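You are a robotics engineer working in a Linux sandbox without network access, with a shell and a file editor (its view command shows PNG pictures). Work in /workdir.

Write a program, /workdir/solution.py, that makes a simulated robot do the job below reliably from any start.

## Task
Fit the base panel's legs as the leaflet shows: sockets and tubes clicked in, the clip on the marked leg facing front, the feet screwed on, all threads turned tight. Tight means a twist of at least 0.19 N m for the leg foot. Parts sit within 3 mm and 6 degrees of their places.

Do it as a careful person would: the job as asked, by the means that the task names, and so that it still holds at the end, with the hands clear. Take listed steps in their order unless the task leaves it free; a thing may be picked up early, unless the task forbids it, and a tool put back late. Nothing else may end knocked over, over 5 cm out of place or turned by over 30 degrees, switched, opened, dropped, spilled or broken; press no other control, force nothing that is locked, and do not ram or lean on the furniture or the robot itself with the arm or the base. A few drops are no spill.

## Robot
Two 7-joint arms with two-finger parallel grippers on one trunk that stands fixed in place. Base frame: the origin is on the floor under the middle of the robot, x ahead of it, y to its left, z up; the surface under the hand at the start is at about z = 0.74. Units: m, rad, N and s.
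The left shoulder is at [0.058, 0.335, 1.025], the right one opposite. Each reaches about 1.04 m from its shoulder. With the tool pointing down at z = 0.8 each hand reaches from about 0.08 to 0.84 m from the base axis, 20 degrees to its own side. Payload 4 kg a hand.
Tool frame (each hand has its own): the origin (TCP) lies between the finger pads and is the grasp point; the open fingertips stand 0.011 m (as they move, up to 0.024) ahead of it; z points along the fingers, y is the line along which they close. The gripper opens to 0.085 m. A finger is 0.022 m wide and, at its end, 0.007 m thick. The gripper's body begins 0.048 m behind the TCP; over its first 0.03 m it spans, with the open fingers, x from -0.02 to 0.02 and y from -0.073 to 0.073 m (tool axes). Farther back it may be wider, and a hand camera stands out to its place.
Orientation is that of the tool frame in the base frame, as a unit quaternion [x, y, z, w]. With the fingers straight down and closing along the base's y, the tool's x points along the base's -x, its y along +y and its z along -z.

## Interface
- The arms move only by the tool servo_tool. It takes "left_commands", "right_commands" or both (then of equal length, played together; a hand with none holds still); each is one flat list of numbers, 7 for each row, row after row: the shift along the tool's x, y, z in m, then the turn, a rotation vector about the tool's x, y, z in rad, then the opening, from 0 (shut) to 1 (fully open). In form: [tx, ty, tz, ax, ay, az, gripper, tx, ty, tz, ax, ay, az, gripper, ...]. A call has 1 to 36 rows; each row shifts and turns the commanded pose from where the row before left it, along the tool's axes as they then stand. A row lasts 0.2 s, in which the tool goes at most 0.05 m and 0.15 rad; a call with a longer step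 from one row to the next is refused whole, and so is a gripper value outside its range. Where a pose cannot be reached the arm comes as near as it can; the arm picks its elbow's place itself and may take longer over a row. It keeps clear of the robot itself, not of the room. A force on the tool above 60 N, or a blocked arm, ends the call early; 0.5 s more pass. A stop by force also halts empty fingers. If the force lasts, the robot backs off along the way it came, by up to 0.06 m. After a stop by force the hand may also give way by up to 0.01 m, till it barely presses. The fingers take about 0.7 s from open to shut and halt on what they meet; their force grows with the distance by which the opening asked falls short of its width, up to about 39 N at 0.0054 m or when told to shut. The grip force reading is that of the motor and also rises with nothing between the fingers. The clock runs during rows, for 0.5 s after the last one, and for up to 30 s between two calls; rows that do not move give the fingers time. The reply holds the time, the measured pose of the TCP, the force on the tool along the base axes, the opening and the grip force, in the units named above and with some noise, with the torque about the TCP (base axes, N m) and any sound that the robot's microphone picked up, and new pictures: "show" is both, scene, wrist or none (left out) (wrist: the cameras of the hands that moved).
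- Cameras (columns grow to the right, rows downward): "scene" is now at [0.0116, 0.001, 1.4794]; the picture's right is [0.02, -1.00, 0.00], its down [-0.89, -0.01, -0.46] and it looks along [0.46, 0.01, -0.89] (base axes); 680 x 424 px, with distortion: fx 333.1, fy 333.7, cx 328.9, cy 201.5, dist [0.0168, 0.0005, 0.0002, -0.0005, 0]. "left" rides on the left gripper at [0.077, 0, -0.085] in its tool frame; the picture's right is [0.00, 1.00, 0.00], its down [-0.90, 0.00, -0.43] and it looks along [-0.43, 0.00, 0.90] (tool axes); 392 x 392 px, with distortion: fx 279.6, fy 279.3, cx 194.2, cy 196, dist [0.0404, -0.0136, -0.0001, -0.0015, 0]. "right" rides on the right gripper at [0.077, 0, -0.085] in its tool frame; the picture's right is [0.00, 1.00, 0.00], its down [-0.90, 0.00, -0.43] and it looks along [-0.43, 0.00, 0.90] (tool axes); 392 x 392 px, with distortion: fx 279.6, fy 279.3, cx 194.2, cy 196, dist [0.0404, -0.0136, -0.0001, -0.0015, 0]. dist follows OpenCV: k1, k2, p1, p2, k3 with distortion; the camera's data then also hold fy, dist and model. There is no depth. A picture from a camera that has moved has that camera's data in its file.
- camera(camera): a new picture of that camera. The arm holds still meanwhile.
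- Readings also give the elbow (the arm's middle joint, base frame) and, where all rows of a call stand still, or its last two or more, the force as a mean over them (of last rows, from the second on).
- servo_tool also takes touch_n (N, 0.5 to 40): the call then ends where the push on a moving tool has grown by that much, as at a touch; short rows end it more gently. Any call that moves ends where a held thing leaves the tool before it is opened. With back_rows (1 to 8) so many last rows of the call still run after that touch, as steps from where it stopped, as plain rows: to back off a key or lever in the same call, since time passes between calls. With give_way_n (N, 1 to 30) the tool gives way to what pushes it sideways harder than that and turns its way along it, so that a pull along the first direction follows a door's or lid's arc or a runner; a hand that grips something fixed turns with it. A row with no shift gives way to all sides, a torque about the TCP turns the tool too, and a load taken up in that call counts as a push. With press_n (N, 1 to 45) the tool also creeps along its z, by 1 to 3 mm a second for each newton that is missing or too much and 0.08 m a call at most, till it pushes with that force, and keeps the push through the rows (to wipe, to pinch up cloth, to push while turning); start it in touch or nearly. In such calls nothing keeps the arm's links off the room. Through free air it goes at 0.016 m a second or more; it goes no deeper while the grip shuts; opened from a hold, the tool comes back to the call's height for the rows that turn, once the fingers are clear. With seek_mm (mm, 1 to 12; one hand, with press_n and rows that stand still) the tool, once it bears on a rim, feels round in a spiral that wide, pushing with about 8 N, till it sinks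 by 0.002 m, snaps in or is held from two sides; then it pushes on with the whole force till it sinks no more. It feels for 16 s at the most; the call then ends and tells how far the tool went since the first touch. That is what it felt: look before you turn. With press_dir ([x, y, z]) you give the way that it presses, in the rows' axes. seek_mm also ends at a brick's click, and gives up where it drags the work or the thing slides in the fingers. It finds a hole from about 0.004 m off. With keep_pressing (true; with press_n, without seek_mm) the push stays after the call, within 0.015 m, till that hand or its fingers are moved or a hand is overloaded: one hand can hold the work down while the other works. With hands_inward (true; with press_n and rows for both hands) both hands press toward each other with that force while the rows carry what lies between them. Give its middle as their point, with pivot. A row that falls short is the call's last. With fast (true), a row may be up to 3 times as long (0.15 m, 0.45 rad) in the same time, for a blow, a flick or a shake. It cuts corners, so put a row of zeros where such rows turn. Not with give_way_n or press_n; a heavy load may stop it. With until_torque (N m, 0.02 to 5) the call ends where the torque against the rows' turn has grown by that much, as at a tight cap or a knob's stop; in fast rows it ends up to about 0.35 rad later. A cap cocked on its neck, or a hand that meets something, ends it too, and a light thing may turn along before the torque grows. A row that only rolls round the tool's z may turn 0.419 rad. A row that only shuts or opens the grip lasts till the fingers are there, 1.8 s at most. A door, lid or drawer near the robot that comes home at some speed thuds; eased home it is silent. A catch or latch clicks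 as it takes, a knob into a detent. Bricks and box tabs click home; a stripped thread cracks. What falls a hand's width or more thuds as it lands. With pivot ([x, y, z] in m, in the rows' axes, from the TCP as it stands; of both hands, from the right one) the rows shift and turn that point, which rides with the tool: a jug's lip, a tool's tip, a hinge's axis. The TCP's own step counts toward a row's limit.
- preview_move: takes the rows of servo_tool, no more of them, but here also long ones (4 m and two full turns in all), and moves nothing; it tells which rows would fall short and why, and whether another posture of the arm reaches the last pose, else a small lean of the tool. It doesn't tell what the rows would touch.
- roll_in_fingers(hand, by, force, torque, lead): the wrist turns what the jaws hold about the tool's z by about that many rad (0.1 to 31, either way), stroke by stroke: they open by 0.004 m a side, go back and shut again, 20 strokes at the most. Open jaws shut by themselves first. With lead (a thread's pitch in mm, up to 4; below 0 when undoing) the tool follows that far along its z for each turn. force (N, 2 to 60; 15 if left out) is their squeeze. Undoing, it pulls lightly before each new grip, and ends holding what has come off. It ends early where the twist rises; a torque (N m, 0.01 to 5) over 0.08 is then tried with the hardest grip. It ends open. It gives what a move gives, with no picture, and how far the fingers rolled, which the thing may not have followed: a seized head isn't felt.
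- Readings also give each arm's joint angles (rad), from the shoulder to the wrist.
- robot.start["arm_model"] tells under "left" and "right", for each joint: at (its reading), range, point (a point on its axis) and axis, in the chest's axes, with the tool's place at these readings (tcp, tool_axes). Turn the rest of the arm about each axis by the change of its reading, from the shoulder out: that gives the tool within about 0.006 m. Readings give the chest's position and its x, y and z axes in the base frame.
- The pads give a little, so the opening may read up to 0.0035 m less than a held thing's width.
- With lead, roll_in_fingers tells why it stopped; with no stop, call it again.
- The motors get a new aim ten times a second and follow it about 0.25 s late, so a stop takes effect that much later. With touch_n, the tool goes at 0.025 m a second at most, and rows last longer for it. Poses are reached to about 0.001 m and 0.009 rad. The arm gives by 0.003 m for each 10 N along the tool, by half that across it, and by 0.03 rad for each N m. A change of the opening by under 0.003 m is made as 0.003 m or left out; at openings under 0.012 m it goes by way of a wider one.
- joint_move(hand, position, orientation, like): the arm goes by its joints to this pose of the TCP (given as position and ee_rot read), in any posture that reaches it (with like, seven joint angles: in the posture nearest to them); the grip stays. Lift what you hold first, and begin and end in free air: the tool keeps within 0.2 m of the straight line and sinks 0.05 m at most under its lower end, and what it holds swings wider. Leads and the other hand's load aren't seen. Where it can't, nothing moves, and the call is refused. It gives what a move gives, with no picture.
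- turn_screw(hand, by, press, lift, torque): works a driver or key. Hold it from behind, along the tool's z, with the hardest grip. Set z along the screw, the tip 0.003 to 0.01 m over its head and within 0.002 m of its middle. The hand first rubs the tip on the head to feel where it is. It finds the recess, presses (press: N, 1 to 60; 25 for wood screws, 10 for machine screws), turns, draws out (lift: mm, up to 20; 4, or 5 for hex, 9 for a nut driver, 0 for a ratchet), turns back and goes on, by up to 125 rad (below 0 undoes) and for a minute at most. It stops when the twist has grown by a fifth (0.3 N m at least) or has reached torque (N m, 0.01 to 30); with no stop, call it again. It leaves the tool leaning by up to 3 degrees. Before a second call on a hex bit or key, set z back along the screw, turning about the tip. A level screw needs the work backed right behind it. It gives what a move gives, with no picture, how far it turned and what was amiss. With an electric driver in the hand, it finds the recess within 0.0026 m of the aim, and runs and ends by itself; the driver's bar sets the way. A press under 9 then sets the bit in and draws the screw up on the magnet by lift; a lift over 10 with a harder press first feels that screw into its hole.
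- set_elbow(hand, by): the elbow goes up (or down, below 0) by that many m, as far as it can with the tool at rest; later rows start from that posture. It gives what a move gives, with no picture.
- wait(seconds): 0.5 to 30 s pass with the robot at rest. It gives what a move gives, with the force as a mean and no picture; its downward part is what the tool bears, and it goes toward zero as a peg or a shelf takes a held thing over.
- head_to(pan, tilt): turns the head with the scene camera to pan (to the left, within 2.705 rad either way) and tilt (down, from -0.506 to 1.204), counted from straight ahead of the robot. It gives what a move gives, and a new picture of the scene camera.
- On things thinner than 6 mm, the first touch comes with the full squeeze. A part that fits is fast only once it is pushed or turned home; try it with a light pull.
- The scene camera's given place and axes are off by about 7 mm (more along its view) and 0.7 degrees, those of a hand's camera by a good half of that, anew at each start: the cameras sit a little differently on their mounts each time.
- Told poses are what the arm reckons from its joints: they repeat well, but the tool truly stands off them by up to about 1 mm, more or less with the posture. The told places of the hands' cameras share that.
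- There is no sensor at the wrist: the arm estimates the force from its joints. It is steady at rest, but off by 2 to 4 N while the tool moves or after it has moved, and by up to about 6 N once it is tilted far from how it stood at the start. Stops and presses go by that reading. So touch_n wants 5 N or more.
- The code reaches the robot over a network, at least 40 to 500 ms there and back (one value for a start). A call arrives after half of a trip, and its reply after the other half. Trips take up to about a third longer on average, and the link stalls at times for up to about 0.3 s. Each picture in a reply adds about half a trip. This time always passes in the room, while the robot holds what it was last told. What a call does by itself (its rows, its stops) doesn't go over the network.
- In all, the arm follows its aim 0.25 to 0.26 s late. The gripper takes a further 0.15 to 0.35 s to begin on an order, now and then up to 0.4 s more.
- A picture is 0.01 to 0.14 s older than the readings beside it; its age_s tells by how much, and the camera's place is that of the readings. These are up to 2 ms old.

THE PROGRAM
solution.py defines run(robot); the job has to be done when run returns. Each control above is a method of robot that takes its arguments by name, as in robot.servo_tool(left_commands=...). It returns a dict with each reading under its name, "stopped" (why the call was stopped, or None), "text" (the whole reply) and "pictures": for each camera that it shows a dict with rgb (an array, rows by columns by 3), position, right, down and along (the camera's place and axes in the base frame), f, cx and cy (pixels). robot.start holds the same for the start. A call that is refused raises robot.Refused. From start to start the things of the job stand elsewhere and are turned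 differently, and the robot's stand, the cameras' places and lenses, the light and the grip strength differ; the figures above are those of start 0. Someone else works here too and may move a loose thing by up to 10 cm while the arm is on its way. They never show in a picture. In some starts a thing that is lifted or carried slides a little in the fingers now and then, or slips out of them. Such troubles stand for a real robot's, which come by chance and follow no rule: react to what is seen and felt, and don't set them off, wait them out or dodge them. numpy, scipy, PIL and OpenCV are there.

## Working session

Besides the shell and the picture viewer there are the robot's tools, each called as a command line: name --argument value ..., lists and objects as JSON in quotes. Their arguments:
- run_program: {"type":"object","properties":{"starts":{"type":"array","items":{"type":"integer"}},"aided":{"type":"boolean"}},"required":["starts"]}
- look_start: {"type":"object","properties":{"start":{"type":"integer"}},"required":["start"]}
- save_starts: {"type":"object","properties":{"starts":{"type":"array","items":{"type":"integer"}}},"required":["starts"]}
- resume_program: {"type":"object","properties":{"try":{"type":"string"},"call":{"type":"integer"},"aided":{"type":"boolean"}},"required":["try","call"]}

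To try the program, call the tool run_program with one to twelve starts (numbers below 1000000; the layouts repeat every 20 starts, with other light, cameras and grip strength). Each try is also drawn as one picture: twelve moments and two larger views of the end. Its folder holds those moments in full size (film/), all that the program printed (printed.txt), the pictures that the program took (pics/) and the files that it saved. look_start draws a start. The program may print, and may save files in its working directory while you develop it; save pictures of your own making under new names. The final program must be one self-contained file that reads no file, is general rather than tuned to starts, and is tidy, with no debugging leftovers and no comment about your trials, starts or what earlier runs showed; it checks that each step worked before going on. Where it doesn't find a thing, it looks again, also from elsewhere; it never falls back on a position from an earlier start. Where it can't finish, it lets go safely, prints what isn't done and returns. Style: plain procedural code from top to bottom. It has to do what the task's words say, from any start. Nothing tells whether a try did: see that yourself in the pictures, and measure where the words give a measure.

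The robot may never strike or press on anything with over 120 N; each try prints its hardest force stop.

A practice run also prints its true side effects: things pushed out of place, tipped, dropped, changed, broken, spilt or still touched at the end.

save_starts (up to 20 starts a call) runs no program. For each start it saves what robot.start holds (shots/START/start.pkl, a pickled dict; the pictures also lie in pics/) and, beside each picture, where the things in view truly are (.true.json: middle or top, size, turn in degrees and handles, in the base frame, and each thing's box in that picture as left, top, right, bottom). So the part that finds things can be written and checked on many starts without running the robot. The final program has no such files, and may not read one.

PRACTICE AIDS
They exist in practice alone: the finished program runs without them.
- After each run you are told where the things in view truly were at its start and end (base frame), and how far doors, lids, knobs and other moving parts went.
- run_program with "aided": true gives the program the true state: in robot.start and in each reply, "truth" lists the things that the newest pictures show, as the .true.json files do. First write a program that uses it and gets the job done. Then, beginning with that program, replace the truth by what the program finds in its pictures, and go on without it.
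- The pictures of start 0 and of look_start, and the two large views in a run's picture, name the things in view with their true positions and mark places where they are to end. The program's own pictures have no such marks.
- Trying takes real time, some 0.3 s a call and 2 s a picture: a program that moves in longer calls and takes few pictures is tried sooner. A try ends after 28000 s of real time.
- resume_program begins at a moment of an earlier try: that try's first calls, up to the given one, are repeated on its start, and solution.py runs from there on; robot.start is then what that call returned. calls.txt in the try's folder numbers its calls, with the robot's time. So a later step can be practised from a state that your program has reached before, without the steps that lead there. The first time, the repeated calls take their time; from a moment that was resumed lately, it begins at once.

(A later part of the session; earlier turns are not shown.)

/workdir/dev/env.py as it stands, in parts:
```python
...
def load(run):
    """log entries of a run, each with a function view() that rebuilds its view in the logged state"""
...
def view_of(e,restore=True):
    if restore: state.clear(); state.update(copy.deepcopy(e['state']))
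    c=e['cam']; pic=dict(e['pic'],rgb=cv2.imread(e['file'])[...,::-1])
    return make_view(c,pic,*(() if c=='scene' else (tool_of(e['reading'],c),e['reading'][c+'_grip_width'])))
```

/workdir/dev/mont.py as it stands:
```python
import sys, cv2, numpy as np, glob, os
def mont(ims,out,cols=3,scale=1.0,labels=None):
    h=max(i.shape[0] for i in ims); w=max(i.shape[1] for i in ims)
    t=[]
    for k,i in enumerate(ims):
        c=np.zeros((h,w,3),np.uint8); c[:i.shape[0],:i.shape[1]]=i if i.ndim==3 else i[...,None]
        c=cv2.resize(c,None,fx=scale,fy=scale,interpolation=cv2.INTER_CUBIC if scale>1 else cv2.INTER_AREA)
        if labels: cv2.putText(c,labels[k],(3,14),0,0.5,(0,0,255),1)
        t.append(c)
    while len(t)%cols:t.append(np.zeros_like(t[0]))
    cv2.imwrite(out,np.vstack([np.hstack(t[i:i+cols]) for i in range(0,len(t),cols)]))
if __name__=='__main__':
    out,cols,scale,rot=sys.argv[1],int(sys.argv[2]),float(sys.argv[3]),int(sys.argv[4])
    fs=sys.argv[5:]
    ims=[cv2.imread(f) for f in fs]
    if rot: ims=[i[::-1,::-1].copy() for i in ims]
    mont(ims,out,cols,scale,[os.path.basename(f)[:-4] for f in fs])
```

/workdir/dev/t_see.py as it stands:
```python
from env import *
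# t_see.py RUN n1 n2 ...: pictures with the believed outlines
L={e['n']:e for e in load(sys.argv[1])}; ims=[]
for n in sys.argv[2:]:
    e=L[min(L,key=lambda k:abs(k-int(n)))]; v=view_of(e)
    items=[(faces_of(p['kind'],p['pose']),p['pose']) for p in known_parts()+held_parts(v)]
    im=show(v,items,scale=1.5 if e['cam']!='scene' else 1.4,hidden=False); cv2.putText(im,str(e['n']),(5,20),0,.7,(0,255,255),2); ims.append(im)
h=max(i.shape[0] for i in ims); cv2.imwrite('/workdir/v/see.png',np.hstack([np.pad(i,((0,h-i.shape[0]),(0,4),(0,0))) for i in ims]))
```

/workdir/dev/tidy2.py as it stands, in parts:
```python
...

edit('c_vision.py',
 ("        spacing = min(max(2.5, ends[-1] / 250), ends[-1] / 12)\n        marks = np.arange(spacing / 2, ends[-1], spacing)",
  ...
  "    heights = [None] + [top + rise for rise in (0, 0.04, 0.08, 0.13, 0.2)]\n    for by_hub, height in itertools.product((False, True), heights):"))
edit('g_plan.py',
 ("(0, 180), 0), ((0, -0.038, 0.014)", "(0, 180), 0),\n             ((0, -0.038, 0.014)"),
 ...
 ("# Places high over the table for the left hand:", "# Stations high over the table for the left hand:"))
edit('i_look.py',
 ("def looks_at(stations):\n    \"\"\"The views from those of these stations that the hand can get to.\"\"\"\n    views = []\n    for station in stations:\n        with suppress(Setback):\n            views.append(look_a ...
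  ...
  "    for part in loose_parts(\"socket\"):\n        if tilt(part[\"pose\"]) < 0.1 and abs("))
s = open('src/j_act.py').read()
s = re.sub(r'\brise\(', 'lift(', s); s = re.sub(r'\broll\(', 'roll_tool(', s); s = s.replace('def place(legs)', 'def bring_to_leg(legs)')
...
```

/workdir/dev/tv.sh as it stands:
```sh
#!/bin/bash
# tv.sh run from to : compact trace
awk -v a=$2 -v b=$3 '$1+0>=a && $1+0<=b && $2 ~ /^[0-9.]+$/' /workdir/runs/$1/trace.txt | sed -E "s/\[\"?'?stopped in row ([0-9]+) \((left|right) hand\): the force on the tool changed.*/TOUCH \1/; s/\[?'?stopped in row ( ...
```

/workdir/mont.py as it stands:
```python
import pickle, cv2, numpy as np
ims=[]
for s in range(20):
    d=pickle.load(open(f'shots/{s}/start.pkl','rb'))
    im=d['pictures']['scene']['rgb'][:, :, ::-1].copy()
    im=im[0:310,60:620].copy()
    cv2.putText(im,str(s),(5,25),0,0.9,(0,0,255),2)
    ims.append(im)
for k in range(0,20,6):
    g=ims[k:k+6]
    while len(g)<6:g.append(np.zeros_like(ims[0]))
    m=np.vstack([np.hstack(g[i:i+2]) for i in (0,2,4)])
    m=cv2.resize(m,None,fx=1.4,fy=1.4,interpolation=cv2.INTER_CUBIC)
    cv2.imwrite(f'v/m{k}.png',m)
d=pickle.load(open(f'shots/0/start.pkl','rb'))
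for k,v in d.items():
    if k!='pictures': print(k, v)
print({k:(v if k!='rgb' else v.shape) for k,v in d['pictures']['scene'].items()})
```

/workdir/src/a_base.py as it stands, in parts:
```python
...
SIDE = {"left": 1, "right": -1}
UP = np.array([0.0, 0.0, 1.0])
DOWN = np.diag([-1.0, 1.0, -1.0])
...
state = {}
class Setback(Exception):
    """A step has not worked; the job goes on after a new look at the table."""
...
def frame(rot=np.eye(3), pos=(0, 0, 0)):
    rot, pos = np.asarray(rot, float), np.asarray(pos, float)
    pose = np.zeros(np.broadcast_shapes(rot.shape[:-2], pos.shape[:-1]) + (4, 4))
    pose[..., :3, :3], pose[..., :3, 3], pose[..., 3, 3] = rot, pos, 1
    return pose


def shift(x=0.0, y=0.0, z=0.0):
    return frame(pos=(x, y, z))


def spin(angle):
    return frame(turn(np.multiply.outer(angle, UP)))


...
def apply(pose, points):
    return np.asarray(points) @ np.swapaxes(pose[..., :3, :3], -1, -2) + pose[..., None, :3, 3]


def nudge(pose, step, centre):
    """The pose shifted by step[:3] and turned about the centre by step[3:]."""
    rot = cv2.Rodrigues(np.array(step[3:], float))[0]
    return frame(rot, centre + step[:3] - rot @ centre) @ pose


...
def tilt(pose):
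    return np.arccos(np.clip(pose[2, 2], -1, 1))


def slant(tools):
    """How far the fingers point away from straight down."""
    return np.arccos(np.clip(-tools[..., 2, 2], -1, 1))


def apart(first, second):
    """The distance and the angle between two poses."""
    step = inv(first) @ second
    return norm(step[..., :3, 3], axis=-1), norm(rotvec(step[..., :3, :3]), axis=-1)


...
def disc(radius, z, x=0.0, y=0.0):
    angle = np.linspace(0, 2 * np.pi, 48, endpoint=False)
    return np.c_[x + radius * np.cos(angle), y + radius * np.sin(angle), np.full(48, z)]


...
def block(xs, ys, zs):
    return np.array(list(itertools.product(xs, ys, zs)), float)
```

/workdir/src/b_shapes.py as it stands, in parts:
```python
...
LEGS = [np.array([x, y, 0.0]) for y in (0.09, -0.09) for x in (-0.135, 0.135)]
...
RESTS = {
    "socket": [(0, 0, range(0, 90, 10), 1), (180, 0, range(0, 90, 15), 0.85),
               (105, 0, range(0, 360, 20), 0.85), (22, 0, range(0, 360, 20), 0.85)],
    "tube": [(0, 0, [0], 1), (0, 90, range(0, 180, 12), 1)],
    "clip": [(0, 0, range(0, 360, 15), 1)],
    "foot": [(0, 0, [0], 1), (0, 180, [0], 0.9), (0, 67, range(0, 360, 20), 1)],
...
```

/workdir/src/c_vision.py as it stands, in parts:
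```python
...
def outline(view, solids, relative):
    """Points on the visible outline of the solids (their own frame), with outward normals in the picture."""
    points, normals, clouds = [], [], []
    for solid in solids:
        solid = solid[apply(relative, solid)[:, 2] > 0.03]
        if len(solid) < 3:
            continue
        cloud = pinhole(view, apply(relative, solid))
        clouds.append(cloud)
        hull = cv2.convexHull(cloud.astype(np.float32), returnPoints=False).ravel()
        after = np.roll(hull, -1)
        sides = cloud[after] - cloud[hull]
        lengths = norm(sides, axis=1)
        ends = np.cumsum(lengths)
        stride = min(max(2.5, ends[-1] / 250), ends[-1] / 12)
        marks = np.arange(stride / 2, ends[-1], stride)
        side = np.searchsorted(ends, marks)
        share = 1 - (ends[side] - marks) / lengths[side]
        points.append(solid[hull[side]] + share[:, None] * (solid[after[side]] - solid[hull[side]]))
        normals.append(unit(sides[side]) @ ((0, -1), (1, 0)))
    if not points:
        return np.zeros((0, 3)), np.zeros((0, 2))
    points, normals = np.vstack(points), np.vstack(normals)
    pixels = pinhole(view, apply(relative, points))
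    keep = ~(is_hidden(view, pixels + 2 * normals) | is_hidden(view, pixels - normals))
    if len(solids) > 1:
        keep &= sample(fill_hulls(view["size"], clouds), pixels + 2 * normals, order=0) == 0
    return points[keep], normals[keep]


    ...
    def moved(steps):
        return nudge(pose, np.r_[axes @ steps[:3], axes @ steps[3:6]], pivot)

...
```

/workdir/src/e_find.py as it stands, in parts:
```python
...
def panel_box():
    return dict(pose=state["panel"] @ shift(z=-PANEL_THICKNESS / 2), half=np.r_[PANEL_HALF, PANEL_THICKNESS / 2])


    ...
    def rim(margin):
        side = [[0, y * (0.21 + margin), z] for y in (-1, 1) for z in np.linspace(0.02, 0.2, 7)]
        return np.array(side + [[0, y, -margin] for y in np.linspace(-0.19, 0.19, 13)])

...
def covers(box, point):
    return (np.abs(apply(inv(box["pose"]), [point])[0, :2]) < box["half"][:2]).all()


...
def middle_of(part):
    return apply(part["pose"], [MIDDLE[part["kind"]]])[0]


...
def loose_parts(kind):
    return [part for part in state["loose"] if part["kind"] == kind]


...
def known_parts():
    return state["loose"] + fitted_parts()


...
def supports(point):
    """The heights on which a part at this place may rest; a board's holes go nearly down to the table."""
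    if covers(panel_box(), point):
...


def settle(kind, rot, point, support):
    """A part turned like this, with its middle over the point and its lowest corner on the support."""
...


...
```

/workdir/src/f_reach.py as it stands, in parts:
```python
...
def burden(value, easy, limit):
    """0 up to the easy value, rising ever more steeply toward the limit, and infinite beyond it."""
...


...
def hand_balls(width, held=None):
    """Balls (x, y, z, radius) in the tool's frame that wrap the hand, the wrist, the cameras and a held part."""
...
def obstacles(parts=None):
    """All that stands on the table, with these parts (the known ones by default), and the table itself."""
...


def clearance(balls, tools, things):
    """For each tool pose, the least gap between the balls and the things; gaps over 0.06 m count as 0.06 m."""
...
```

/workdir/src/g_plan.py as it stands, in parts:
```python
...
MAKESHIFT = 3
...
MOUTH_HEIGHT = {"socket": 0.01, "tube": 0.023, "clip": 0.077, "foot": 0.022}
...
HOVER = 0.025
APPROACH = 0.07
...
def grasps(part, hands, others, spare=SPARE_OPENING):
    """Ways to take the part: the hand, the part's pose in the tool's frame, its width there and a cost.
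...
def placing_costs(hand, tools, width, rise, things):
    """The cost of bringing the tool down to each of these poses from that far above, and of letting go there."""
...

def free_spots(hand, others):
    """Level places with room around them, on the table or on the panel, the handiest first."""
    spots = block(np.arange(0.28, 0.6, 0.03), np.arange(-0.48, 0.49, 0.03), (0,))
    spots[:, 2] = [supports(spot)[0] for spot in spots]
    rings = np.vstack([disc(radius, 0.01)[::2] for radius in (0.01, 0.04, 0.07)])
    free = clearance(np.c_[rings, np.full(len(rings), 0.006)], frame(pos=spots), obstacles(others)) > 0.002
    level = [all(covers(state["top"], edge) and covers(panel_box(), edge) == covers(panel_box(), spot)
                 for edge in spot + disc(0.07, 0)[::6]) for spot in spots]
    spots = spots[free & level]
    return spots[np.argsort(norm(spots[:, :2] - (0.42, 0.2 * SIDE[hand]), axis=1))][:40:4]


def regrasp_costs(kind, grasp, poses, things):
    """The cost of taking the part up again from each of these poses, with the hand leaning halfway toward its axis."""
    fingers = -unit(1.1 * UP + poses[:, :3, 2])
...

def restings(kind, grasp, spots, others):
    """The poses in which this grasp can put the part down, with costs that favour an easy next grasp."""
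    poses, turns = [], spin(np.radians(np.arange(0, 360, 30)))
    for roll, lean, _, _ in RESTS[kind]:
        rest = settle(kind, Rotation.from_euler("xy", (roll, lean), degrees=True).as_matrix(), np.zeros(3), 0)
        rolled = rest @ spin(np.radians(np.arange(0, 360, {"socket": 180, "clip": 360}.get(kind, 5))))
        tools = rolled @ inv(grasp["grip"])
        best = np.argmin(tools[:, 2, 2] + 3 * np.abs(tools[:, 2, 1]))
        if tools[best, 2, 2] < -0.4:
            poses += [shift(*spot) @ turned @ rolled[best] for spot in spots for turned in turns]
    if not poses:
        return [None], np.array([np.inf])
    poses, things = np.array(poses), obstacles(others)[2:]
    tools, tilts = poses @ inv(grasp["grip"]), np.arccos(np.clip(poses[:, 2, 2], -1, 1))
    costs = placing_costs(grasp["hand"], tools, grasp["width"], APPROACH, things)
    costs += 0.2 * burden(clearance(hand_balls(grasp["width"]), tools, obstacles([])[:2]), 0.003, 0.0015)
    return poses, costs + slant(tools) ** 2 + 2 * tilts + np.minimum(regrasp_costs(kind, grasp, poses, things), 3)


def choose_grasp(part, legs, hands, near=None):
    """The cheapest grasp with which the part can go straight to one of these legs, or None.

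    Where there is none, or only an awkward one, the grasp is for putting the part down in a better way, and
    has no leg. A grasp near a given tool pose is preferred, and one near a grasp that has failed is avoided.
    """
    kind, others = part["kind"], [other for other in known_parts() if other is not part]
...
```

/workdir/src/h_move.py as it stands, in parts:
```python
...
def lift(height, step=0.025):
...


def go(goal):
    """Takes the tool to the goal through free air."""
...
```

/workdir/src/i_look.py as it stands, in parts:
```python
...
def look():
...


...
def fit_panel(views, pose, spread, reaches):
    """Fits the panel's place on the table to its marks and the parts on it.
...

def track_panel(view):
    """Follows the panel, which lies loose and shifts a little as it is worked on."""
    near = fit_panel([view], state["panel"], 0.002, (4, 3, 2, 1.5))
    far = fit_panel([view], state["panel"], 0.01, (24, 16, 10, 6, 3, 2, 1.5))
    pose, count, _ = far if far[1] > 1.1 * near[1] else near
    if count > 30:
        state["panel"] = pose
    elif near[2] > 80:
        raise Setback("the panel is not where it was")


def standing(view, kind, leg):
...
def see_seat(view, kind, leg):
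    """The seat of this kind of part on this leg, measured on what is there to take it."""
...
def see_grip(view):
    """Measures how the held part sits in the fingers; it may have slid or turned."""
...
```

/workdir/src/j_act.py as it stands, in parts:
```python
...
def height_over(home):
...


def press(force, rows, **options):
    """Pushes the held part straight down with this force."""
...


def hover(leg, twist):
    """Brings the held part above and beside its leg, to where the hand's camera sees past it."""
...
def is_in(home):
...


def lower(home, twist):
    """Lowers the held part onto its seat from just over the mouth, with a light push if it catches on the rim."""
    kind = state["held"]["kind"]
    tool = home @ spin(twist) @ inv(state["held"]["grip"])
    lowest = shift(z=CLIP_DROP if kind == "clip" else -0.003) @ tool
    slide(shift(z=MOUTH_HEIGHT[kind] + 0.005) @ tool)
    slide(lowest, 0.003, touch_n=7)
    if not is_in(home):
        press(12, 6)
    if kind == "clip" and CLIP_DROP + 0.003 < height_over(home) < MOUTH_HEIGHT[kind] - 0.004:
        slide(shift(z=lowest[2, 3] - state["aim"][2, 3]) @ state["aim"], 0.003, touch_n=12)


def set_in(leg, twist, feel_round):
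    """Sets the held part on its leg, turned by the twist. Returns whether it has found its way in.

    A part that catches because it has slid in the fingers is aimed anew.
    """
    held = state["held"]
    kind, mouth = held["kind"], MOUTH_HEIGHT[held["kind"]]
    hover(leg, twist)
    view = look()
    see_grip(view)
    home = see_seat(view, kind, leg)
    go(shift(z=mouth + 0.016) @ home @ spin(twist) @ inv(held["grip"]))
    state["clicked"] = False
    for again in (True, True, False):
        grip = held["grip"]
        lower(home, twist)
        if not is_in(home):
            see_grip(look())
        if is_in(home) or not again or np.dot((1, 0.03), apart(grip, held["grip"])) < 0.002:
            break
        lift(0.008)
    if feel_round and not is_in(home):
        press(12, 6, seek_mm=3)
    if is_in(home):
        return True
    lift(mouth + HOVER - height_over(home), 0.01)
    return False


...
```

```bash
cd /workdir/dev && cat > t_moved.py <<'EOF'
import pickle,glob,sys,re,numpy as np
np.set_printoptions(precision=3,suppress=True)
for d in sorted(glob.glob('/workdir/runs/'+sys.argv[1])):
    try: L=pickle.load(open(d+'/log.pkl','rb'))['log']
    except Exception: continue
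    for l in open(d+'/trace.txt'):
        m=re.match(r'\s*(\d+)\s+([\d.]+) !! (locate|close_on) (.*)',l)
        if m:
            n=int(m[1]); kind=[k for k in ('socket','tube','clip','foot') if k in m[4]][0]
            before=[e for e in L if e['n']<=n][-3:]; after=[e for e in L if e['n']>n][:1]
            print(d.split('/')[-1],n,m[2],m[4])
            for e in before+after: print('    ',e['n'],[(np.array(t['centre']),t['tilt']) for t in e['truth'] if t['name'].endswith(kind) and not 0.8<t['centre'][2]<0.87 ].__str__().replace('array',''))
EOF
python t_moved.py '02[13]*' | cut -c1-200; cd ..; dev/tv.sh 023_start29 121 129 260
```

```text
021_start14 312 689.6 the clip is not where it was
     298 [(([0.363, 0.032, 0.908]), 2)]
     303 [(([0.315, 0.062, 0.875]), 1)]
     312 [(([0.439, 0.204, 0.762]), 19)]
     316 [(([0.439, 0.204, 0.762]), 19)]
021_start14 319 709.4 the clip is not where it was
     312 [(([0.439, 0.204, 0.762]), 19)]
     316 [(([0.439, 0.204, 0.762]), 19)]
     319 [(([0.439, 0.204, 0.762]), 19)]
     323 [(([0.439, 0.204, 0.762]), 19)]
021_start18 296 588.1 the fingers have missed the foot
     283 [(([ 0.324, -0.271,  0.767]), 0), (([ 0.348, -0.476,  0.764]), 0), (([ 0.731, -0.302,  0.764]), 0), (([ 0.572, -0.444,  0.764]), 0)]
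     288 [(([ 0.324, -0.271,  0.767]), 0), (([ 0.348, -0.476,  0.764]), 0), (([ 0.731, -0.302,  0.764]), 0), (([ 0.572, -0.444,  0.764]), 0)]
     290 [(([ 0.324, -0.271,  0.767]), 0), (([ 0.348, -0.476,  0.764]), 0), (([ 0.731, -0.302,  0.764]), 0), (([ 0.572, -0.444,  0.764]), 0)]
     300 [(([ 0.324, -0.271,  0.767]), 0), (([ 0.348, -0.476,  0.764]), 0), (([ 0.731, -0.302,  0.764]), 0), (([ 0.516, -0.514,  0.764]), 0)]
021_start19 273 604.4 the fingers have missed the clip
     263 [(([0.576, 0.481, 0.751]), 0)]
     265 [(([0.576, 0.481, 0.751]), 0)]
     267 [(([0.576, 0.481, 0.751]), 0)]
     277 [(([0.56 , 0.537, 0.751]), 0)]
023_start20 182 410.1 the fingers have missed the tube
     167 [(([0.549, 0.351, 0.79 ]), 0), (([ 0.49 , -0.204,  0.756]), 90), (([0.503, 0.415, 0.756]), 90)]
     174 [(([0.549, 0.351, 0.79 ]), 0), (([ 0.49 , -0.204,  0.756]), 90), (([0.503, 0.415, 0.756]), 90)]
     176 [(([0.549, 0.351, 0.79 ]), 0), (([ 0.49 , -0.204,  0.756]), 90), (([0.503, 0.415, 0.756]), 90)]
     186 [(([0.549, 0.351, 0.79 ]), 0), (([ 0.505, -0.295,  0.757]), 90), (([0.503, 0.415, 0.756]), 90)]
023_start23 196 486.5 the fingers have missed the tube
     186 [(([ 0.558, -0.337,  0.756]), 90)]
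     188 [(([ 0.558, -0.337,  0.756]), 90)]
     190 [(([ 0.558, -0.337,  0.756]), 90)]
     200 [(([ 0.603, -0.422,  0.757]), 90)]
023_start25 152 311.9 the tube is not where it was
     148 [(([0.604, 0.269, 0.79 ]), 0), (([0.58 , 0.346, 0.79 ]), 0), (([ 0.542, -0.383,  0.756]), 90)]
     150 [(([0.604, 0.269, 0.79 ]), 0), (([0.58 , 0.346, 0.79 ]), 0), (([ 0.542, -0.383,  0.756]), 90)]
     152 [(([0.604, 0.269, 0.79 ]), 0), (([0.58 , 0.346, 0.79 ]), 0), (([ 0.542, -0.383,  0.756]), 90)]
     156 [(([0.604, 0.269, 0.79 ]), 0), (([0.58 , 0.346, 0.79 ]), 0), (([ 0.542, -0.383,  0.756]), 90)]
023_start28 413 1081.1 the fingers have missed the foot
     403 [(([ 0.611, -0.382,  0.764]), 0), (([ 0.51 , -0.444,  0.764]), 0)]
     405 [(([ 0.611, -0.382,  0.764]), 0), (([ 0.51 , -0.444,  0.764]), 0)]
     407 [(([ 0.611, -0.382,  0.764]), 0), (([ 0.51 , -0.444,  0.764]), 0)]
     417 [(([ 0.605, -0.458,  0.759]), 66), (([ 0.51 , -0.444,  0.764]), 0)]
023_start30 191 444.2 the tube is not where it was
     187 [(([0.494, 0.267, 0.756]), 90), (([ 0.497, -0.255,  0.757]), 90), (([0.512, 0.362, 0.756]), 90), (([ 0.593, -0.383,  0.756]), 90)]
     189 [(([0.494, 0.267, 0.756]), 90), (([ 0.497, -0.255,  0.757]), 90), (([0.512, 0.362, 0.756]), 90), (([ 0.593, -0.383,  0.756]), 90)]
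     191 [(([0.494, 0.267, 0.756]), 90), (([ 0.497, -0.255,  0.757]), 90), (([0.512, 0.362, 0.756]), 90), (([ 0.593, -0.383,  0.756]), 90)]
     195 [(([0.494, 0.267, 0.756]), 90), (([ 0.497, -0.255,  0.757]), 90), (([0.512, 0.362, 0.756]), 90), (([ 0.593, -0.383,  0.756]), 90)]
023_start30 355 793.2 the fingers have missed the clip
     345 [(([0.486, 0.456, 0.751]), 0)]
     347 [(([0.486, 0.456, 0.751]), 0)]
     349 [(([0.486, 0.456, 0.751]), 0)]
     359 [(([0.445, 0.377, 0.751]), 0)]
 121 267.9 see_grip d [-0.8 -0.4 0.8] [0.1 -0.3 0.] err [-1. 0.2 -0.6] tilt 0.2/0 yaw -0.1
 121 267.9 set_in 2 180
 122 271.6 hover slant 0 [-0.003 -0.05 0.04]
 123 271.6 see_grip d [0. -0.4 0.2] [0.1 -0.1 0.1] err [-0.6 -0. -0.] tilt 0.0/0 yaw -0.4
 123 271.6 panel d [-0.4 0.] 0.0 err [0.4 -0.2] 0.5
 123 271.6 seat 2 [-0.1 0.3] [0.2861 0.1688 0.7582]
 126 278.1 lower/slide {touch_n: 7} p [0.2867 0.1673 0.7953] F [1.4 -5.2 3.3] M [0.03 0.36 0.03] w 0.042 j7 -0.096 TOUCH 6
 127 280.1 lower/press {press_n: 12} p [0.2869 0.1674 0.7944] F [1.9 -7.4 10.7] M [-0.01 0.36 0.17] w 0.042 j7 -0.099
 128 280.1 see_grip d [-3.7 -0.1 -1.2] [-0. -11.3 -0.3] err [-0.8 -0.3 -0.1] tilt 11.4/12 yaw -0.4
 129 281.8 off lift/slide 2 [0.9 -0.3 5.6] [-0.001 -0.003 0.003] q0 [0.803 0.93 -0.63 1.445 0.613 0.963 -0.099] q [0.805 0.929 -0.63 1.438 0.607 0.976 -0.094] model [0.56 -0.37 0.92 0.07] [0.287 0.167 0.802] [-0. 0. -1.]
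```

```bash
cd /workdir && grep "!! \|=====\|take\|grip \|put_down\|locate\|survey\|set_in" runs/023_start22/trace.txt | grep -v see_grip | awk '$1>=130 && $1<=400' | cut -c1-150; dev/tv.sh 023_start27 45 140 200 | grep -B12 -A22 "not clicked" | head -60
```

```text
 131  316.6 locate 2 merit 0.95 err [-0.1  0.5 -0.5] tilt 90.6/90 n 9
 136  330.2 grip slant 37 lean 54 w 0.0328 f 36.6 [0.3151 0.518  0.4111]
 138  332.4 set_in 1 315
 143  347.5 set_in -> True h 2.6
 152  366.5 grip slant 0 lean 0 w 0.0328 f 36.8 [ 0.3337 -0.7468 -0.4258]
 157  376.4 ===== tube loose tttcffff cpu 27
 157  376.4 take left [ 0.6184 -0.2588  0.7555] tilt 90 leg 2 cost 4.4
 160  390.0 locate 1 merit 0.96 err [ 0.3 -0.6 -0.8] tilt 90.2/90 n 8
 160  390.0 !! look_at the hand has no room there
 160  390.0 locate 1 merit 0.96 err [ 0.5 -0.7 -1.1] tilt 90.3/90 n 8
 162  398.7 locate 2 merit 0.85 err [-1.1 -0.3  0.3] tilt 89.9/90 n 8
 167  408.9 grip slant 30 lean 60 w 0.0328 f 36.9 [ 0.5598 -0.0172  0.1991]
 169  411.1 put_down
 170  417.3 !! play the tube has slipped out of the fingers
 170  417.3 !! go the tube has slipped out of the fingers
 170  417.3 !! put_down the tube has slipped out of the fingers
 170  417.3 !! fit_next the tube has slipped out of the fingers
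 172  421.2 survey
 175  433.6 ===== tube loose tttcffff cpu 35
 175  433.6 take left [ 0.4505 -0.244   0.7566] tilt 90 leg 0 cost 3.8
 178  449.1 locate 1 merit 0.98 err [-0.2 -0.3 -1.1] tilt 89.8/90 n 8
 180  457.3 locate 2 merit 0.98 err [-1.2 -0.1 -0.6] tilt 90.1/90 n 8
 185  467.4 grip slant 36 lean 54 w 0.0323 f 36.8 [-0.6036 -0.1315 -0.2812]
 187  469.6 set_in 0 195
 192  487.0 set_in -> True h 1.0
 201  506.0 grip slant 0 lean 0 w 0.0328 f 37.1 [-0.3356 -0.1788 -0.0258]
 206  515.6 ===== tube loose ttcffff cpu 41
 206  515.6 take left [0.5745 0.2911 0.7906] tilt 0 leg 2 cost 0.0
 208  521.3 locate 1 merit 0.90 err [-0.7 -1.6 -0.3] tilt 0.3/0 n 7
 210  531.0 locate 2 merit 0.92 err [-0.7 -1.1  0. ] tilt 0.2/0 n 7
 215  542.1 grip slant 0 lean 0 w 0.0328 f 37.4 [0.3426 0.3288 0.3573]
 217  544.3 set_in 2 285
 222  560.9 set_in -> True h 2.8
 227  570.4 ===== tube loose tcffff cpu 45
 227  570.4 take left [ 0.4452 -0.1122  0.7745] tilt 90 leg None cost 5.8
 229  576.1 locate 1 merit 0.95 err [-1.3 -1.1  1.1] tilt 89.7/90 n 5
 231  583.2 locate 2 merit 0.95 err [-1.3 -1.1  0.7] tilt 89.6/90 n 5
 236  593.9 grip slant 48 lean 42 w 0.0328 f 36.5 [-0.6145 -0.529   0.5864]
 238  596.1 set_in 3 330
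 239  601.9 !! play the tube has slipped out of the fingers
 239  601.9 !! go the tube has slipped out of the fingers
 239  601.9 !! hover the tube has slipped out of the fingers
 239  601.9 !! set_in the tube has slipped out of the fingers
 239  601.9 !! fit_next the tube has slipped out of the fingers
 241  605.7 survey
 244  612.7 ===== tube loose tcffff cpu 50
 244  612.7 !! fit_next no tube is in sight and in reach
 244  612.7 survey
 273  685.0 ===== tube loose tcffff cpu 59
 273  685.0 !! fit_next no tube is in sight and in reach
 274  691.5 survey
 277  698.2 ===== tube loose tcffff cpu 64
 277  698.2 !! fit_next no tube is in sight and in reach
 277  698.2 survey
 278  698.2 ===== tube loose tcffff cpu 68
 278  698.2 !! fit_next no tube is in sight and in reach
 278  698.2 survey
 307  776.8 ===== tube loose tcffff cpu 75
 307  776.8 take left [0.4861 0.1792 0.7678] tilt 90 leg None cost 7.7
 312  792.3 locate 1 merit 0.99 err [-0.3  0.1 -0.7] tilt 89.4/90 n 6
 315  806.8 locate 2 merit 0.87 err [-0.5 -1.   1. ] tilt 89.9/90 n 2
 320  820.7 grip slant 54 lean 36 w 0.0321 f 37.0 [ 0.3945 -0.5435  0.2213]
 322  822.9 set_in 3 120
 323  825.3 !! play the tube has slipped out of the fingers
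 323  825.3 !! go the tube has slipped out of the fingers
 323  825.3 !! hover the tube has slipped out of the fingers
 323  825.3 !! set_in the tube has slipped out of the fingers
 323  825.3 !! fit_next the tube has slipped out of the fingers
 325  828.9 survey
 329  841.2 ===== tube loose tcffff cpu 87
 329  841.2 take left [0.4965 0.2898 0.7564] tilt 90 leg 3 cost 3.1
 332  852.4 locate 1 merit 0.98 err [ 0.  -0.1 -0.7] tilt 89.9/90 n 6
 334  857.0 locate 2 merit 0.97 err [ 0.1 -0.3 -0.2] tilt 90.1/90 n 6
 339  866.9 grip slant 42 lean 48 w 0.0323 f 37.1 [0.4689 0.1736 0.0545]
 341  869.0 set_in 3 120
 346  884.4 set_in -> True h 2.7
 355  902.7 grip slant 0 lean 0 w 0.0328 f 37.1 [-0.2938 -0.0402  0.5742]
 361  915.3 ===== clip loose cffff cpu 90
 361  915.3 take left [0.5551 0.4484 0.7516] tilt 1 leg 2 cost 0.3
 363  922.5 locate 1 merit 0.95 err [-0.9 -0.6  0.6] tilt 0.8/0 yaw -0.2 n 5
 365  928.2 locate 2 merit 0.95 err [-1.  -0.6 -0.2] tilt 0.2/0 yaw -0.1 n 5
 370  938.3 grip slant 0 lean 0 w 0.0603 f 36.8 [ 0.167   0.2182 -0.4737]
 372  940.5 set_in 2 0
 377  955.8 set_in -> True h 15.4
 381  960.8 !! make_fast the clip is not home
 382  963.4 survey
 393  988.2 grip slant 42 lean 42 w 0.0603 f 36.6 [ 0.7169  0.0589 -0.1912]
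 397  993.0 ===== foot loose ffff cpu 92
 397  993.0 take left [ 0.2531 -0.2148  0.7947] tilt 0 leg 0 cost 0.0
 399 1000.9 locate 1 merit 0.87 err [-1.4 -0.6  0.7] tilt 0.0/0 n 4
 52 119.2 see_grip d [4.4 -0.6 -5.1] [0.7 -10. 0.2] err [5.8 -0. -6.4] tilt 10.1/0 yaw -0.5
 53 120.9 off lift/slide 2 [0.3 -0.1 9.2] [0. -0.001 -0.001] q0 [0.595 1.122 -0.241 0.808 0.223 1.232 -0.812] q [0.595 1.122 -0.241 0.812 0.223 1.229 -0.812] model [0.68 0.3 1.27 -0.85] [0.581 -0.092 
 55 124.0 lower/slide {touch_n: 7} p [0.574 -0.0917 0.7912] F [3.5 -0.5 -1.2] M [0.04 -0.03 0.06] w 0.0422 j7 -0.949 TOUCH 5
 56 126.0 lower/press {press_n: 12} p [0.5754 -0.0923 0.789] F [3.2 0.2 11.6] M [0.43 0.28 0.16] w 0.0422 j7 -0.948
 57 126.0 see_grip d [-3.5 0.3 2.7] [-0.2 -0.8 -0.1] err [2.8 -0.7 -3.6] tilt 0.7/4 yaw -0.3
 57 126.0 set_in -> True h 5.7
 57 126.0 make_fast
 57 126.0 click_home
 58 129.4 click_home/press {press_n: 30} p [0.5759 -0.0927 0.788] F [-1.1 4.3 29.6] M [1.05 0.67 0.19] w 0.0422 j7 -0.946
 59 132.1 click_home/press {press_n: 45} p [0.5761 -0.0928 0.7877] F [-6.5 9.4 44.2] M [1.1 0.75 0.25] w 0.0422 j7 -0.948
 60 133.9 off click_home/slide 5 [0.5 0. -3.] [0.008 -0. -0.002] q0 [0.67 1.019 -0.152 1.079 0.304 0.946 -0.948] q [0.67 1.019 -0.152 1.077 0.304 0.946 -0.948] model [0.63 0.5 0.98 -1.06] [0.576 -0.09
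 61 136.7 click_home/press {press_n: 3} p [0.5754 -0.0921 0.7891] F [5.3 -1.5 2.6] M [0.24 0.02 0.1] w 0.0422 j7 -0.948
 61 136.7 !! click_home the socket has not clicked in
 61 136.7 !! make_fast the socket has not clicked in
 61 136.7 back_off
 63 140.5 off lift/slide 4 [-3.7 0.7 1.8] [-0.004 -0.004 0.001] q0 [0.667 1.004 -0.15 1.108 0.3 0.918 -0.946] q [0.665 0.922 -0.166 1.049 0.274 1.061 -0.915] model [0.64 0.46 1.12 -1.01] [0.576 -0.092
 63 140.5 survey
 66 148.5 make_fast
 66 148.5 grip_standing
 69 157.4 panel d [-0.1 -0.4] -0.0 err [0.2 -0.1] -0.3
 69 157.4 seat 1 [0.1 -0.] [0.5803 -0.0924 0.7583]
 69 157.4 standing socket 1 left z 2.6 yaw 0.0 true z 0.768 yaw -1.0
 73 164.3 close_on/slide {touch_n: 8} p [0.5803 -0.0921 0.7892] F [1.3 0.4 0.6] M [0.02 0.07 0.25] w 0.0562 j7 0.606
 74 166.4 grip slant 0 lean 0 w 0.0422 f 41.2 [0.206 -0.2906 0.9372]
 74 166.4 click_home
 75 169.2 click_home/press {press_n: 30} p [0.5805 -0.0928 0.7893] F [-7.8 8. 29.7] M [0.18 0.36 0.15] w 0.0422 j7 0.607
 76 172.0 click_home/press {press_n: 45} p [0.5802 -0.0932 0.7859] F [-11.6 13. 44.8] M [0.27 0.7 0.14] w 0.0422 j7 0.609 [heard: snap]
 77 174.8 click_home/press {press_n: 3} p [0.5802 -0.0932 0.7859] F [2.3 -0.8 3.1] M [-0.1 0.21 0.14] w 0.0422 j7 0.609
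 80 178.2 panel d [0. -0.4] 0.1 err [0.3 -0.5] -0.2
 80 178.2 standing socket 1 left z 1.4 yaw 0.0 true z 0.767 yaw 0.0
 80 178.2 ===== socket loose sssttttcffff cpu 13
 80 178.2 take left [0.3995 0.4102 0.763] tilt 0 leg 3 cost 0.1
 82 184.8 locate 1 merit 0.98 err [0. 0.5 -0.1] tilt 0.2/0 yaw -0.3 n 12
 84 187.6 locate 2 merit 0.98 err [0.3 0.6 0.3] tilt 0.5/0 yaw -0.4 n 12
 88 194.7 close_on/slide {touch_n: 8} p [0.3995 0.4108 0.7801] F [1.2 0. 0.1] M [0.09 0.21 0.19] w 0.0562 j7 -0.244
 89 196.8 grip slant 1 lean 0 w 0.0422 f 41.6 [0.3914 0.2324 -0.5956]
```

```bash
cd /workdir && dev/tv.sh 023_start27 43 53 200; cd dev; cat > t_track.py <<'EOF'
from env import *
rng=np.random.default_rng(0); R=[]
for run in sorted(glob.glob('/workdir/runs/'+sys.argv[1])):
    L=load(run.split('/')[-1])
    for e in L:
        if len(e['stack'])>1 and e['stack'][-2] in ('set_in','grip_standing','make_fast') and e['stack'][-1]=='look' and rng.random()<float(sys.argv[2]):
            v=view_of(e); T=[t for t in e['truth'] if 'panel' in t['name']]
            if not T: continue
            true=T[0]['centre'][:2]
            if norm(state['panel'][:2,3]-true)>0.003: continue
            if e['stack'][-2]=='set_in': see_grip(v)
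            P=state['panel'].copy()
            for d in (0,0.012,0.03,0.06):
                a=rng.uniform(0,6.28); state['panel']=nudge(P,np.r_[d*np.cos(a),d*np.sin(a),0,0,0,rng.normal()*0.02*(d>0)],P[:3,3])
                near=fit_panel([v],state['panel'],0.002,(4,3,2,1.5)); far=fit_panel([v],state['panel'],0.01,(24,16,10,6,3,2,1.5))
                b=far if far[1]>1.1*near[1] else near
                leg=apply(P,LEGS)[np.argmin(norm(apply(P,LEGS)-v['tool'][:3,3],axis=1))]
                err=norm(apply(b[0]@inv(P),[leg])[0]-leg)
                R.append((int(run.split('start')[-1]),e['n'],('set_in','grip_standing','make_fast').index(e['stack'][-2]),len(state['fitted']),d,err,b[1],b[2],near[1],near[2]))
np.save('/workdir/v/track.npy',np.array(R))
EOF
time OPENBLAS_NUM_THREADS=1 python t_track.py '023_*' 0.5
cat > t_tmp.py <<'EOF'
import numpy as np, matplotlib
R=np.load('/workdir/v/track.npy'); np.set_printoptions(precision=3,suppress=True,linewidth=150)
ratio=R[:,6]/np.maximum(R[:,7],1)
g=R[:,4]==0
print('normal: n',g.sum(),'count pct',np.percentile(R[g,6],[0,2,10,50]),'insight',np.percentile(R[g,7],[0,2,10,50]),'ratio',np.percentile(ratio[g],[0,1,2,5,10,50]))
print(R[g][np.argsort(ratio[g])[:8]])
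for d in (0.012,0.03,0.06):
    m=R[:,4]==d; bad=m&(R[:,5]>0.003)
    print(d,'n',m.sum(),'wrong',bad.sum(),'ratio of wrong',np.percentile(ratio[bad],[50,75,90,95,100]),'undetected now',(bad&((R[:,6]>30)|(R[:,9]<=80))).sum())
EOF
sed -i 's/, matplotlib//' t_tmp.py; python t_tmp.py
```

```text
 43 103.1 grip slant 0 lean 0 w 0.0422 f 41.4 [-0.3991 0.3577 -0.2696]
 45 105.5 see_grip d [-0.1 -0.1 0.1] [0. 0.2 0.1] err [-0.5 0.2 -1.2] tilt 0.2/0 yaw 89.5
 45 105.5 set_in 1 180
 46 110.7 hover slant 0 [-0.05 -0.001 0.039]
 47 110.7 see_grip d [0.1 -0.2 -0.4] [0. 0.1 0.1] err [-0.1 -0.1 -1.4] tilt 0.3/0 yaw -0.1
 47 110.7 panel d [0.4 0.5] -0.1 err [0.3 0.3] -0.3
 47 110.7 seat 1 [0.5 -0.2] [0.5808 -0.0922 0.7583]
 50 117.2 lower/slide {touch_n: 7} p [0.5807 -0.0922 0.7951] F [0.3 1. -1.] M [-0.05 -0.04 0.22] w 0.0422 j7 -0.812 TOUCH 5
 51 119.2 lower/press {press_n: 12} p [0.5807 -0.0923 0.7955] F [-3.9 4.9 11.] M [0.04 0.08 0.14] w 0.0422 j7 -0.812
 52 119.2 see_grip d [4.4 -0.6 -5.1] [0.7 -10. 0.2] err [5.8 -0. -6.4] tilt 10.1/0 yaw -0.5
 53 120.9 off lift/slide 2 [0.3 -0.1 9.2] [0. -0.001 -0.001] q0 [0.595 1.122 -0.241 0.808 0.223 1.232 -0.812] q [0.595 1.122 -0.241 0.812 0.223 1.229 -0.812] model [0.68 0.3 1.27 -0.85] [0.581 -0.092 
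normal: n 202 count pct [ 10.283  61.969 164.114 298.89 ] insight [ 13.   61.  187.1 324.5] ratio [0.699 0.738 0.754 0.796 0.835 0.909]
[[ 20.    116.      0.      3.      0.      0.     13.977  20.     13.977  20.   ]
 [ 24.    280.      1.      9.      0.      0.    196.295 270.    196.295 270.   ]
 [ 20.    337.      1.      9.      0.      0.001 188.292 255.    188.292 255.   ]
 [ 22.    397.      2.      9.      0.      0.001 148.097 199.    148.097 199.   ]
 [ 24.    289.      2.      9.      0.      0.001 160.6   213.    160.6   213.   ]
 [ 28.    157.      0.      5.      0.      0.001 382.062 499.    382.062 499.   ]
 [ 25.     68.      0.      1.      0.      0.001 144.142 187.    144.142 187.   ]
 [ 20.    124.      0.      3.      0.      0.001  10.283  13.      7.534   9.   ]]
0.012 n 202 wrong 4 ratio of wrong [0.    0.187 0.522 0.634 0.746] undetected now 2
0.03 n 202 wrong 165 ratio of wrong [0.1   0.173 0.268 0.335 0.549] undetected now 90
0.06 n 202 wrong 202 ratio of wrong [0.    0.    0.019 0.049 0.277] undetected now 8
real	1m8.057s
user	1m6.476s
sys	0m0.381s
```

```bash
cd /workdir/dev && python t_see.py 023_start22 244 312 315 && cat > t_tmp.py <<'EOF'
from env import *
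D=pickle.load(open('/workdir/runs/023_start22/log.pkl','rb'))
L={e['n']:e for e in D['log']}
print([(t['centre'],t['tilt'],t['yaw']) for t in L[244]['truth'] if 'tube' in t['name']])
for n in (244,273,277,278,307):
    state.clear(); state.update(copy.deepcopy(D['snaps'][n]))
    p=loose_parts('tube')[0]; others=[o for o in known_parts() if o is not p]
    print(n,middle_of(p),p['pose'][:3,2],p['merit'],p['views'],len(grasps(p,list(SIDE),others)))
EOF
OPENBLAS_NUM_THREADS=1 python t_tmp.py
```

```text
[([0.344, 0.175, 0.813], 0, 118.0), ([0.524, 0.166, 0.813], 0, 28.0), ([0.509, -0.104, 0.813], 0, -139.0), ([0.484, 0.178, 0.774], 90, -4.0)]
244 [0.4901 0.1823 0.7566] [0.1866 0.9824 0.0001] 0.6286312091290363 1 0
273 [0.4846 0.18   0.7652] [ 0.184   0.9829 -0.0004] 0.6613466023124097 1 0
277 [0.4844 0.1802 0.7652] [ 0.1941  0.981  -0.0003] 0.6013391777937473 1 0
278 [0.4853 0.1803 0.7653] [ 0.18    0.9837 -0.0003] 0.6325580081662696 1 0
307 [0.4861 0.1792 0.7678] [0.1214 0.9926 0.0011] 0.6246693809012617 1 4
```

View /workdir/v/see.png

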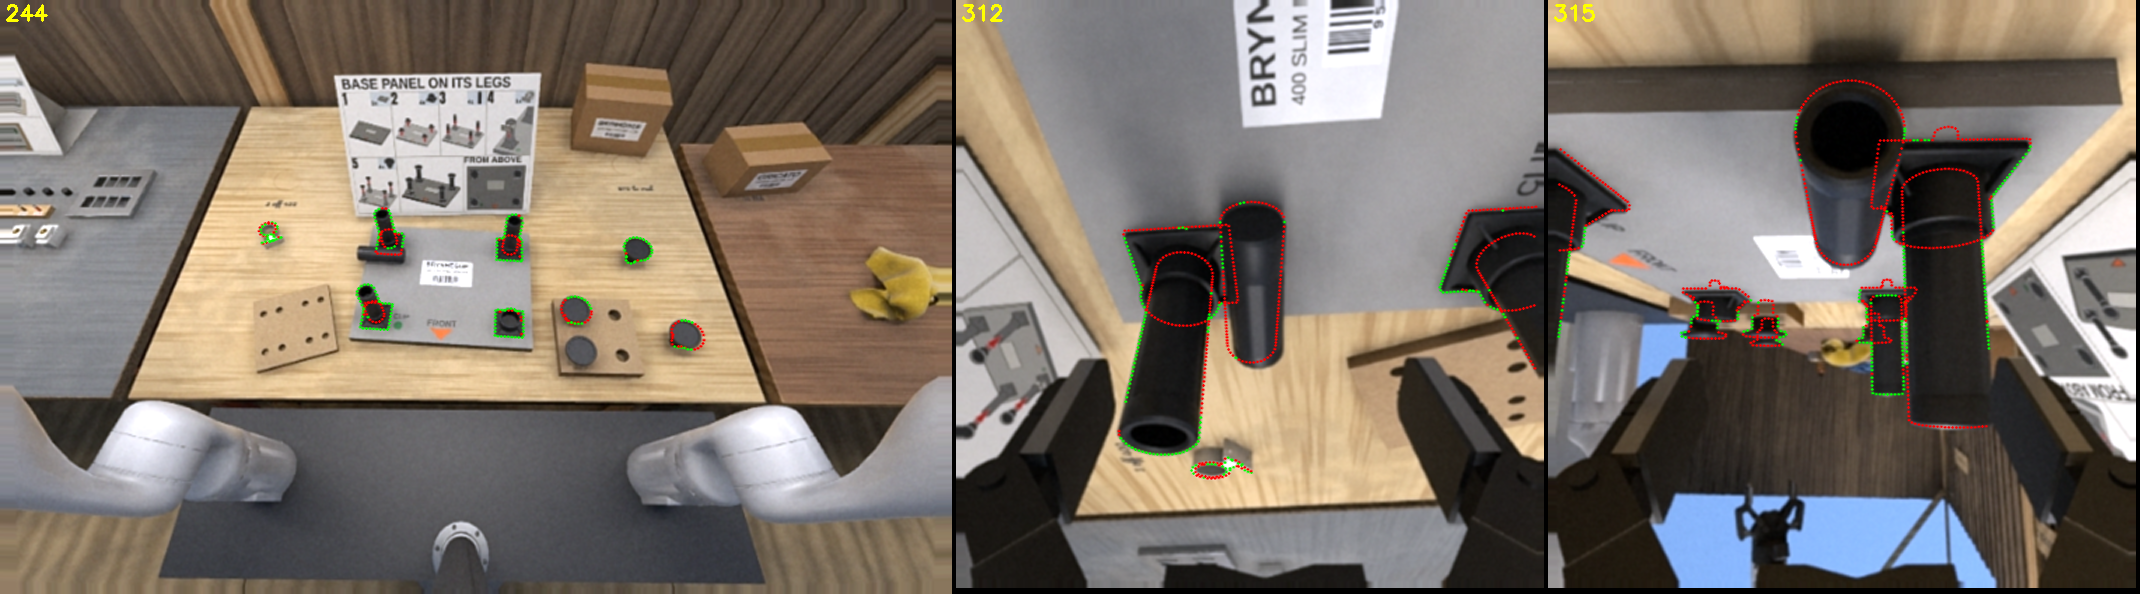

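```bash
cd /workdir && cat > dev/ed.py <<'EOF'
def edit(f, *pairs):
    s = open('/workdir/src/' + f).read()
    for a, b in pairs:
        assert s.count(a) == 1, (f, a, s.count(a))
        s = s.replace(a, b)
    open('/workdir/src/' + f, 'w').write(s)
def redo(f, name, text):
    """replace a whole top-level function"""
    import re
    s = open('/workdir/src/' + f).read()
    m = re.search(r'^def ' + name + r'\(.*?(?=\n\n\n|\n*\Z)', s, re.S | re.M)
    open('/workdir/src/' + f, 'w').write(s[:m.start()] + text.strip('\n') + s[m.end():])
EOF
cat > dev/e1.py <<'EOF'
from ed import *
redo('g_plan.py', 'restings', '''
def restings(kind, grasp, spots, others):
    """The poses in which this grasp can put the part down, with costs that favour an easy next grasp.

    As a last resort the part is let go as it hangs in the hand; where the fingers reach below it, it falls a little.
    """
    rests = [(settle(kind, DOWN @ grasp["grip"][:3, :3], np.zeros(3), 0), 2 * MAKESHIFT)]
    for roll, lean, _, _ in RESTS[kind]:
        rest = settle(kind, Rotation.from_euler("xy", (roll, lean), degrees=True).as_matrix(), np.zeros(3), 0)
        rolled = rest @ spin(np.radians(np.arange(0, 360, {"socket": 180, "clip": 360}.get(kind, 5))))
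        tools = rolled @ inv(grasp["grip"])
        best = np.argmin(tools[:, 2, 2] + 3 * np.abs(tools[:, 2, 1]))
        if tools[best, 2, 2] < -0.4:
            rests.append((rolled[best], 0))
    balls, turns, poses, costs = hand_balls(grasp["width"]), spin(np.radians(np.arange(0, 360, 30))), [], []
    for rest, cost in rests:
        fall = max(0.002 - (apply(rest @ inv(grasp["grip"]), balls[:, :3])[:, 2] - balls[:, 3]).min(), 0)
        poses += [shift(*spot + fall * UP) @ turned @ rest for spot in spots for turned in turns]
        costs += [cost + 2 * tilt(rest) + 400 * fall] * (len(spots) * len(turns))
    poses, things = np.array(poses), obstacles(others)[2:]
    tools = poses @ inv(grasp["grip"])
    costs = np.array(costs) + slant(tools) ** 2 + placing_costs(grasp["hand"], tools, grasp["width"], APPROACH, things)
    costs += burden(clearance(balls, tools, [panel_box()]), 0.0019, 0.001)
    return poses, costs + np.minimum(regrasp_costs(kind, grasp, poses, things), 3)
''')
redo('g_plan.py', 'free_spots', '''
def free_spots(hand, others):
    """Level places with room around them, on the table or on the panel, the handiest first."""
    spots = block(np.arange(0.28, 0.7, 0.03), np.arange(-0.48, 0.49, 0.03), (0,))
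    spots[:, 2] = [supports(spot)[0] for spot in spots]
    rings = np.vstack([disc(radius, 0.01)[::2] for radius in (0.01, 0.04, 0.07)])
    free = clearance(np.c_[rings, np.full(len(rings), 0.006)], frame(pos=spots), obstacles(others)) > 0.002
    level = [all(covers(state["top"], edge) and covers(panel_box(), edge) == covers(panel_box(), spot)
                 for edge in spot + disc(0.07, 0)[::6]) for spot in spots]
    spots = spots[free & level]
    if not len(spots):
        raise Setback("there is no free place on the table")
    return spots[np.argsort(norm(spots[:, :2] - (0.42, 0.2 * SIDE[hand]), axis=1))][:40:4]
''')
edit('c_vision.py', ("stride = min(max(2.5, ends[-1] / 250), ends[-1] / 12)", "stride = min(np.clip(ends[-1] / 250, 2.5, 12), ends[-1] / 12)"))
redo('i_look.py', 'track_panel', '''
def track_panel(view):
    """Follows the panel, which lies loose and shifts a little as it is worked on."""
    near = fit_panel([view], state["panel"], 0.002, (4, 3, 2, 1.5))
    far = fit_panel([view], state["panel"], 0.01, (24, 16, 10, 6, 3, 2, 1.5))
    pose, count, in_sight = far if far[1] > 1.1 * near[1] else near
    if near[2] > 30 and count < 0.5 * in_sight:
        raise Setback("the panel is not where it was")
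    if count > 30:
        state["panel"] = pose
''')
redo('j_act.py', 'set_in', '''
def set_in(leg, twist, feel_round):
    """Sets the held part on its leg, turned by the twist. Returns whether it has found its way in.

    A part that catches is aimed anew if it has slid in the fingers or the panel has moved.
    """
    held, tried = state["held"], None
    kind, mouth = held["kind"], MOUTH_HEIGHT[held["kind"]]
    for _ in range(3):
        hover(leg, twist)
        view = look()
        see_grip(view)
        home = see_seat(view, kind, leg)
        tool = home @ spin(twist) @ inv(held["grip"])
        if tried is not None and np.dot((1, 0.03), apart(tried, tool)) < 0.002:
            break
        go(shift(z=mouth + 0.016) @ tool)
        state["clicked"], tried = False, tool
        lower(home, tool)
        if feel_round and not is_in(home):
            press(12, 6, seek_mm=3)
        if is_in(home):
            return True
        lift(mouth + HOVER - height_over(home), 0.01)
    return False
''')
edit('j_act.py', ('''def lower(home, twist):
    """Lowers the held part onto its seat from just over the mouth, with a light push if it catches on the rim."""
    kind = state["held"]["kind"]
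    tool = home @ spin(twist) @ inv(state["held"]["grip"])
''', '''def lower(home, tool):
    """Lowers the held part onto its seat from just over the mouth, with a light push if it catches on the rim."""
    kind = state["held"]["kind"]
'''))
EOF
cd dev && python e1.py && cd .. && python build.py && python dev/lint.py && cd dev && cat > t_tmp.py <<'EOF'
from env import *
L=pickle.load(open('/workdir/runs/023_start29/log.pkl','rb'))
state.update(L['snaps'][251])
held=state['held']; others=known_parts()
sp=free_spots('left',others)
poses,costs=restings('tube',held,sp,others); print(len(poses),costs.min(),poses[costs.argmin()])
EOF
OPENBLAS_NUM_THREADS=1 python t_tmp.py; OPENBLAS_NUM_THREADS=1 python t_track.py '023_*' 0.5; cat > t_tmp.py <<'EOF'
import numpy as np
R=np.load('/workdir/v/track.npy'); np.set_printoptions(precision=3,suppress=True,linewidth=150)
ratio=R[:,6]/np.maximum(R[:,7],1)
g=R[:,4]==0
print('normal: n',g.sum(),'count pct',np.percentile(R[g,6],[0,2,10,50]),'insight',np.percentile(R[g,7],[0,2,10,50]),'ratio',np.percentile(ratio[g],[0,1,2,5,10,50]),'err',np.percentile(R[g,5],[50,90,100]))
for d in (0.012,0.03,0.06):
    m=R[:,4]==d; bad=m&(R[:,5]>0.003)
    print(d,'n',m.sum(),'wrong',bad.sum(),'ratio of wrong',np.percentile(ratio[bad],[50,75,90,95,100]),'undetected',(bad&~((R[:,9]>30)&(ratio<0.5))).sum())
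EOF
python t_tmp.py
```

```text
1889 lines
[]
unused ['run']
240 3.4874434737161386 [[-0.      0.866   0.5     0.435 ]
 [-0.     -0.5     0.866   0.2267]
 [ 1.      0.      0.      0.7568]
 [ 0.      0.      0.      1.    ]]
normal: n 202 count pct [ 25.324  67.092 166.61  300.196] insight [ 25.   74.1 188.4 324.5] ratio [0.676 0.722 0.751 0.804 0.837 0.91 ] err [0.    0.001 0.002]
0.012 n 202 wrong 2 ratio of wrong [0. 0. 0. 0. 0.] undetected 0
0.03 n 202 wrong 165 ratio of wrong [0.101 0.173 0.267 0.355 0.549] undetected 2
0.06 n 202 wrong 202 ratio of wrong [0.    0.    0.014 0.049 0.533] undetected 1
```

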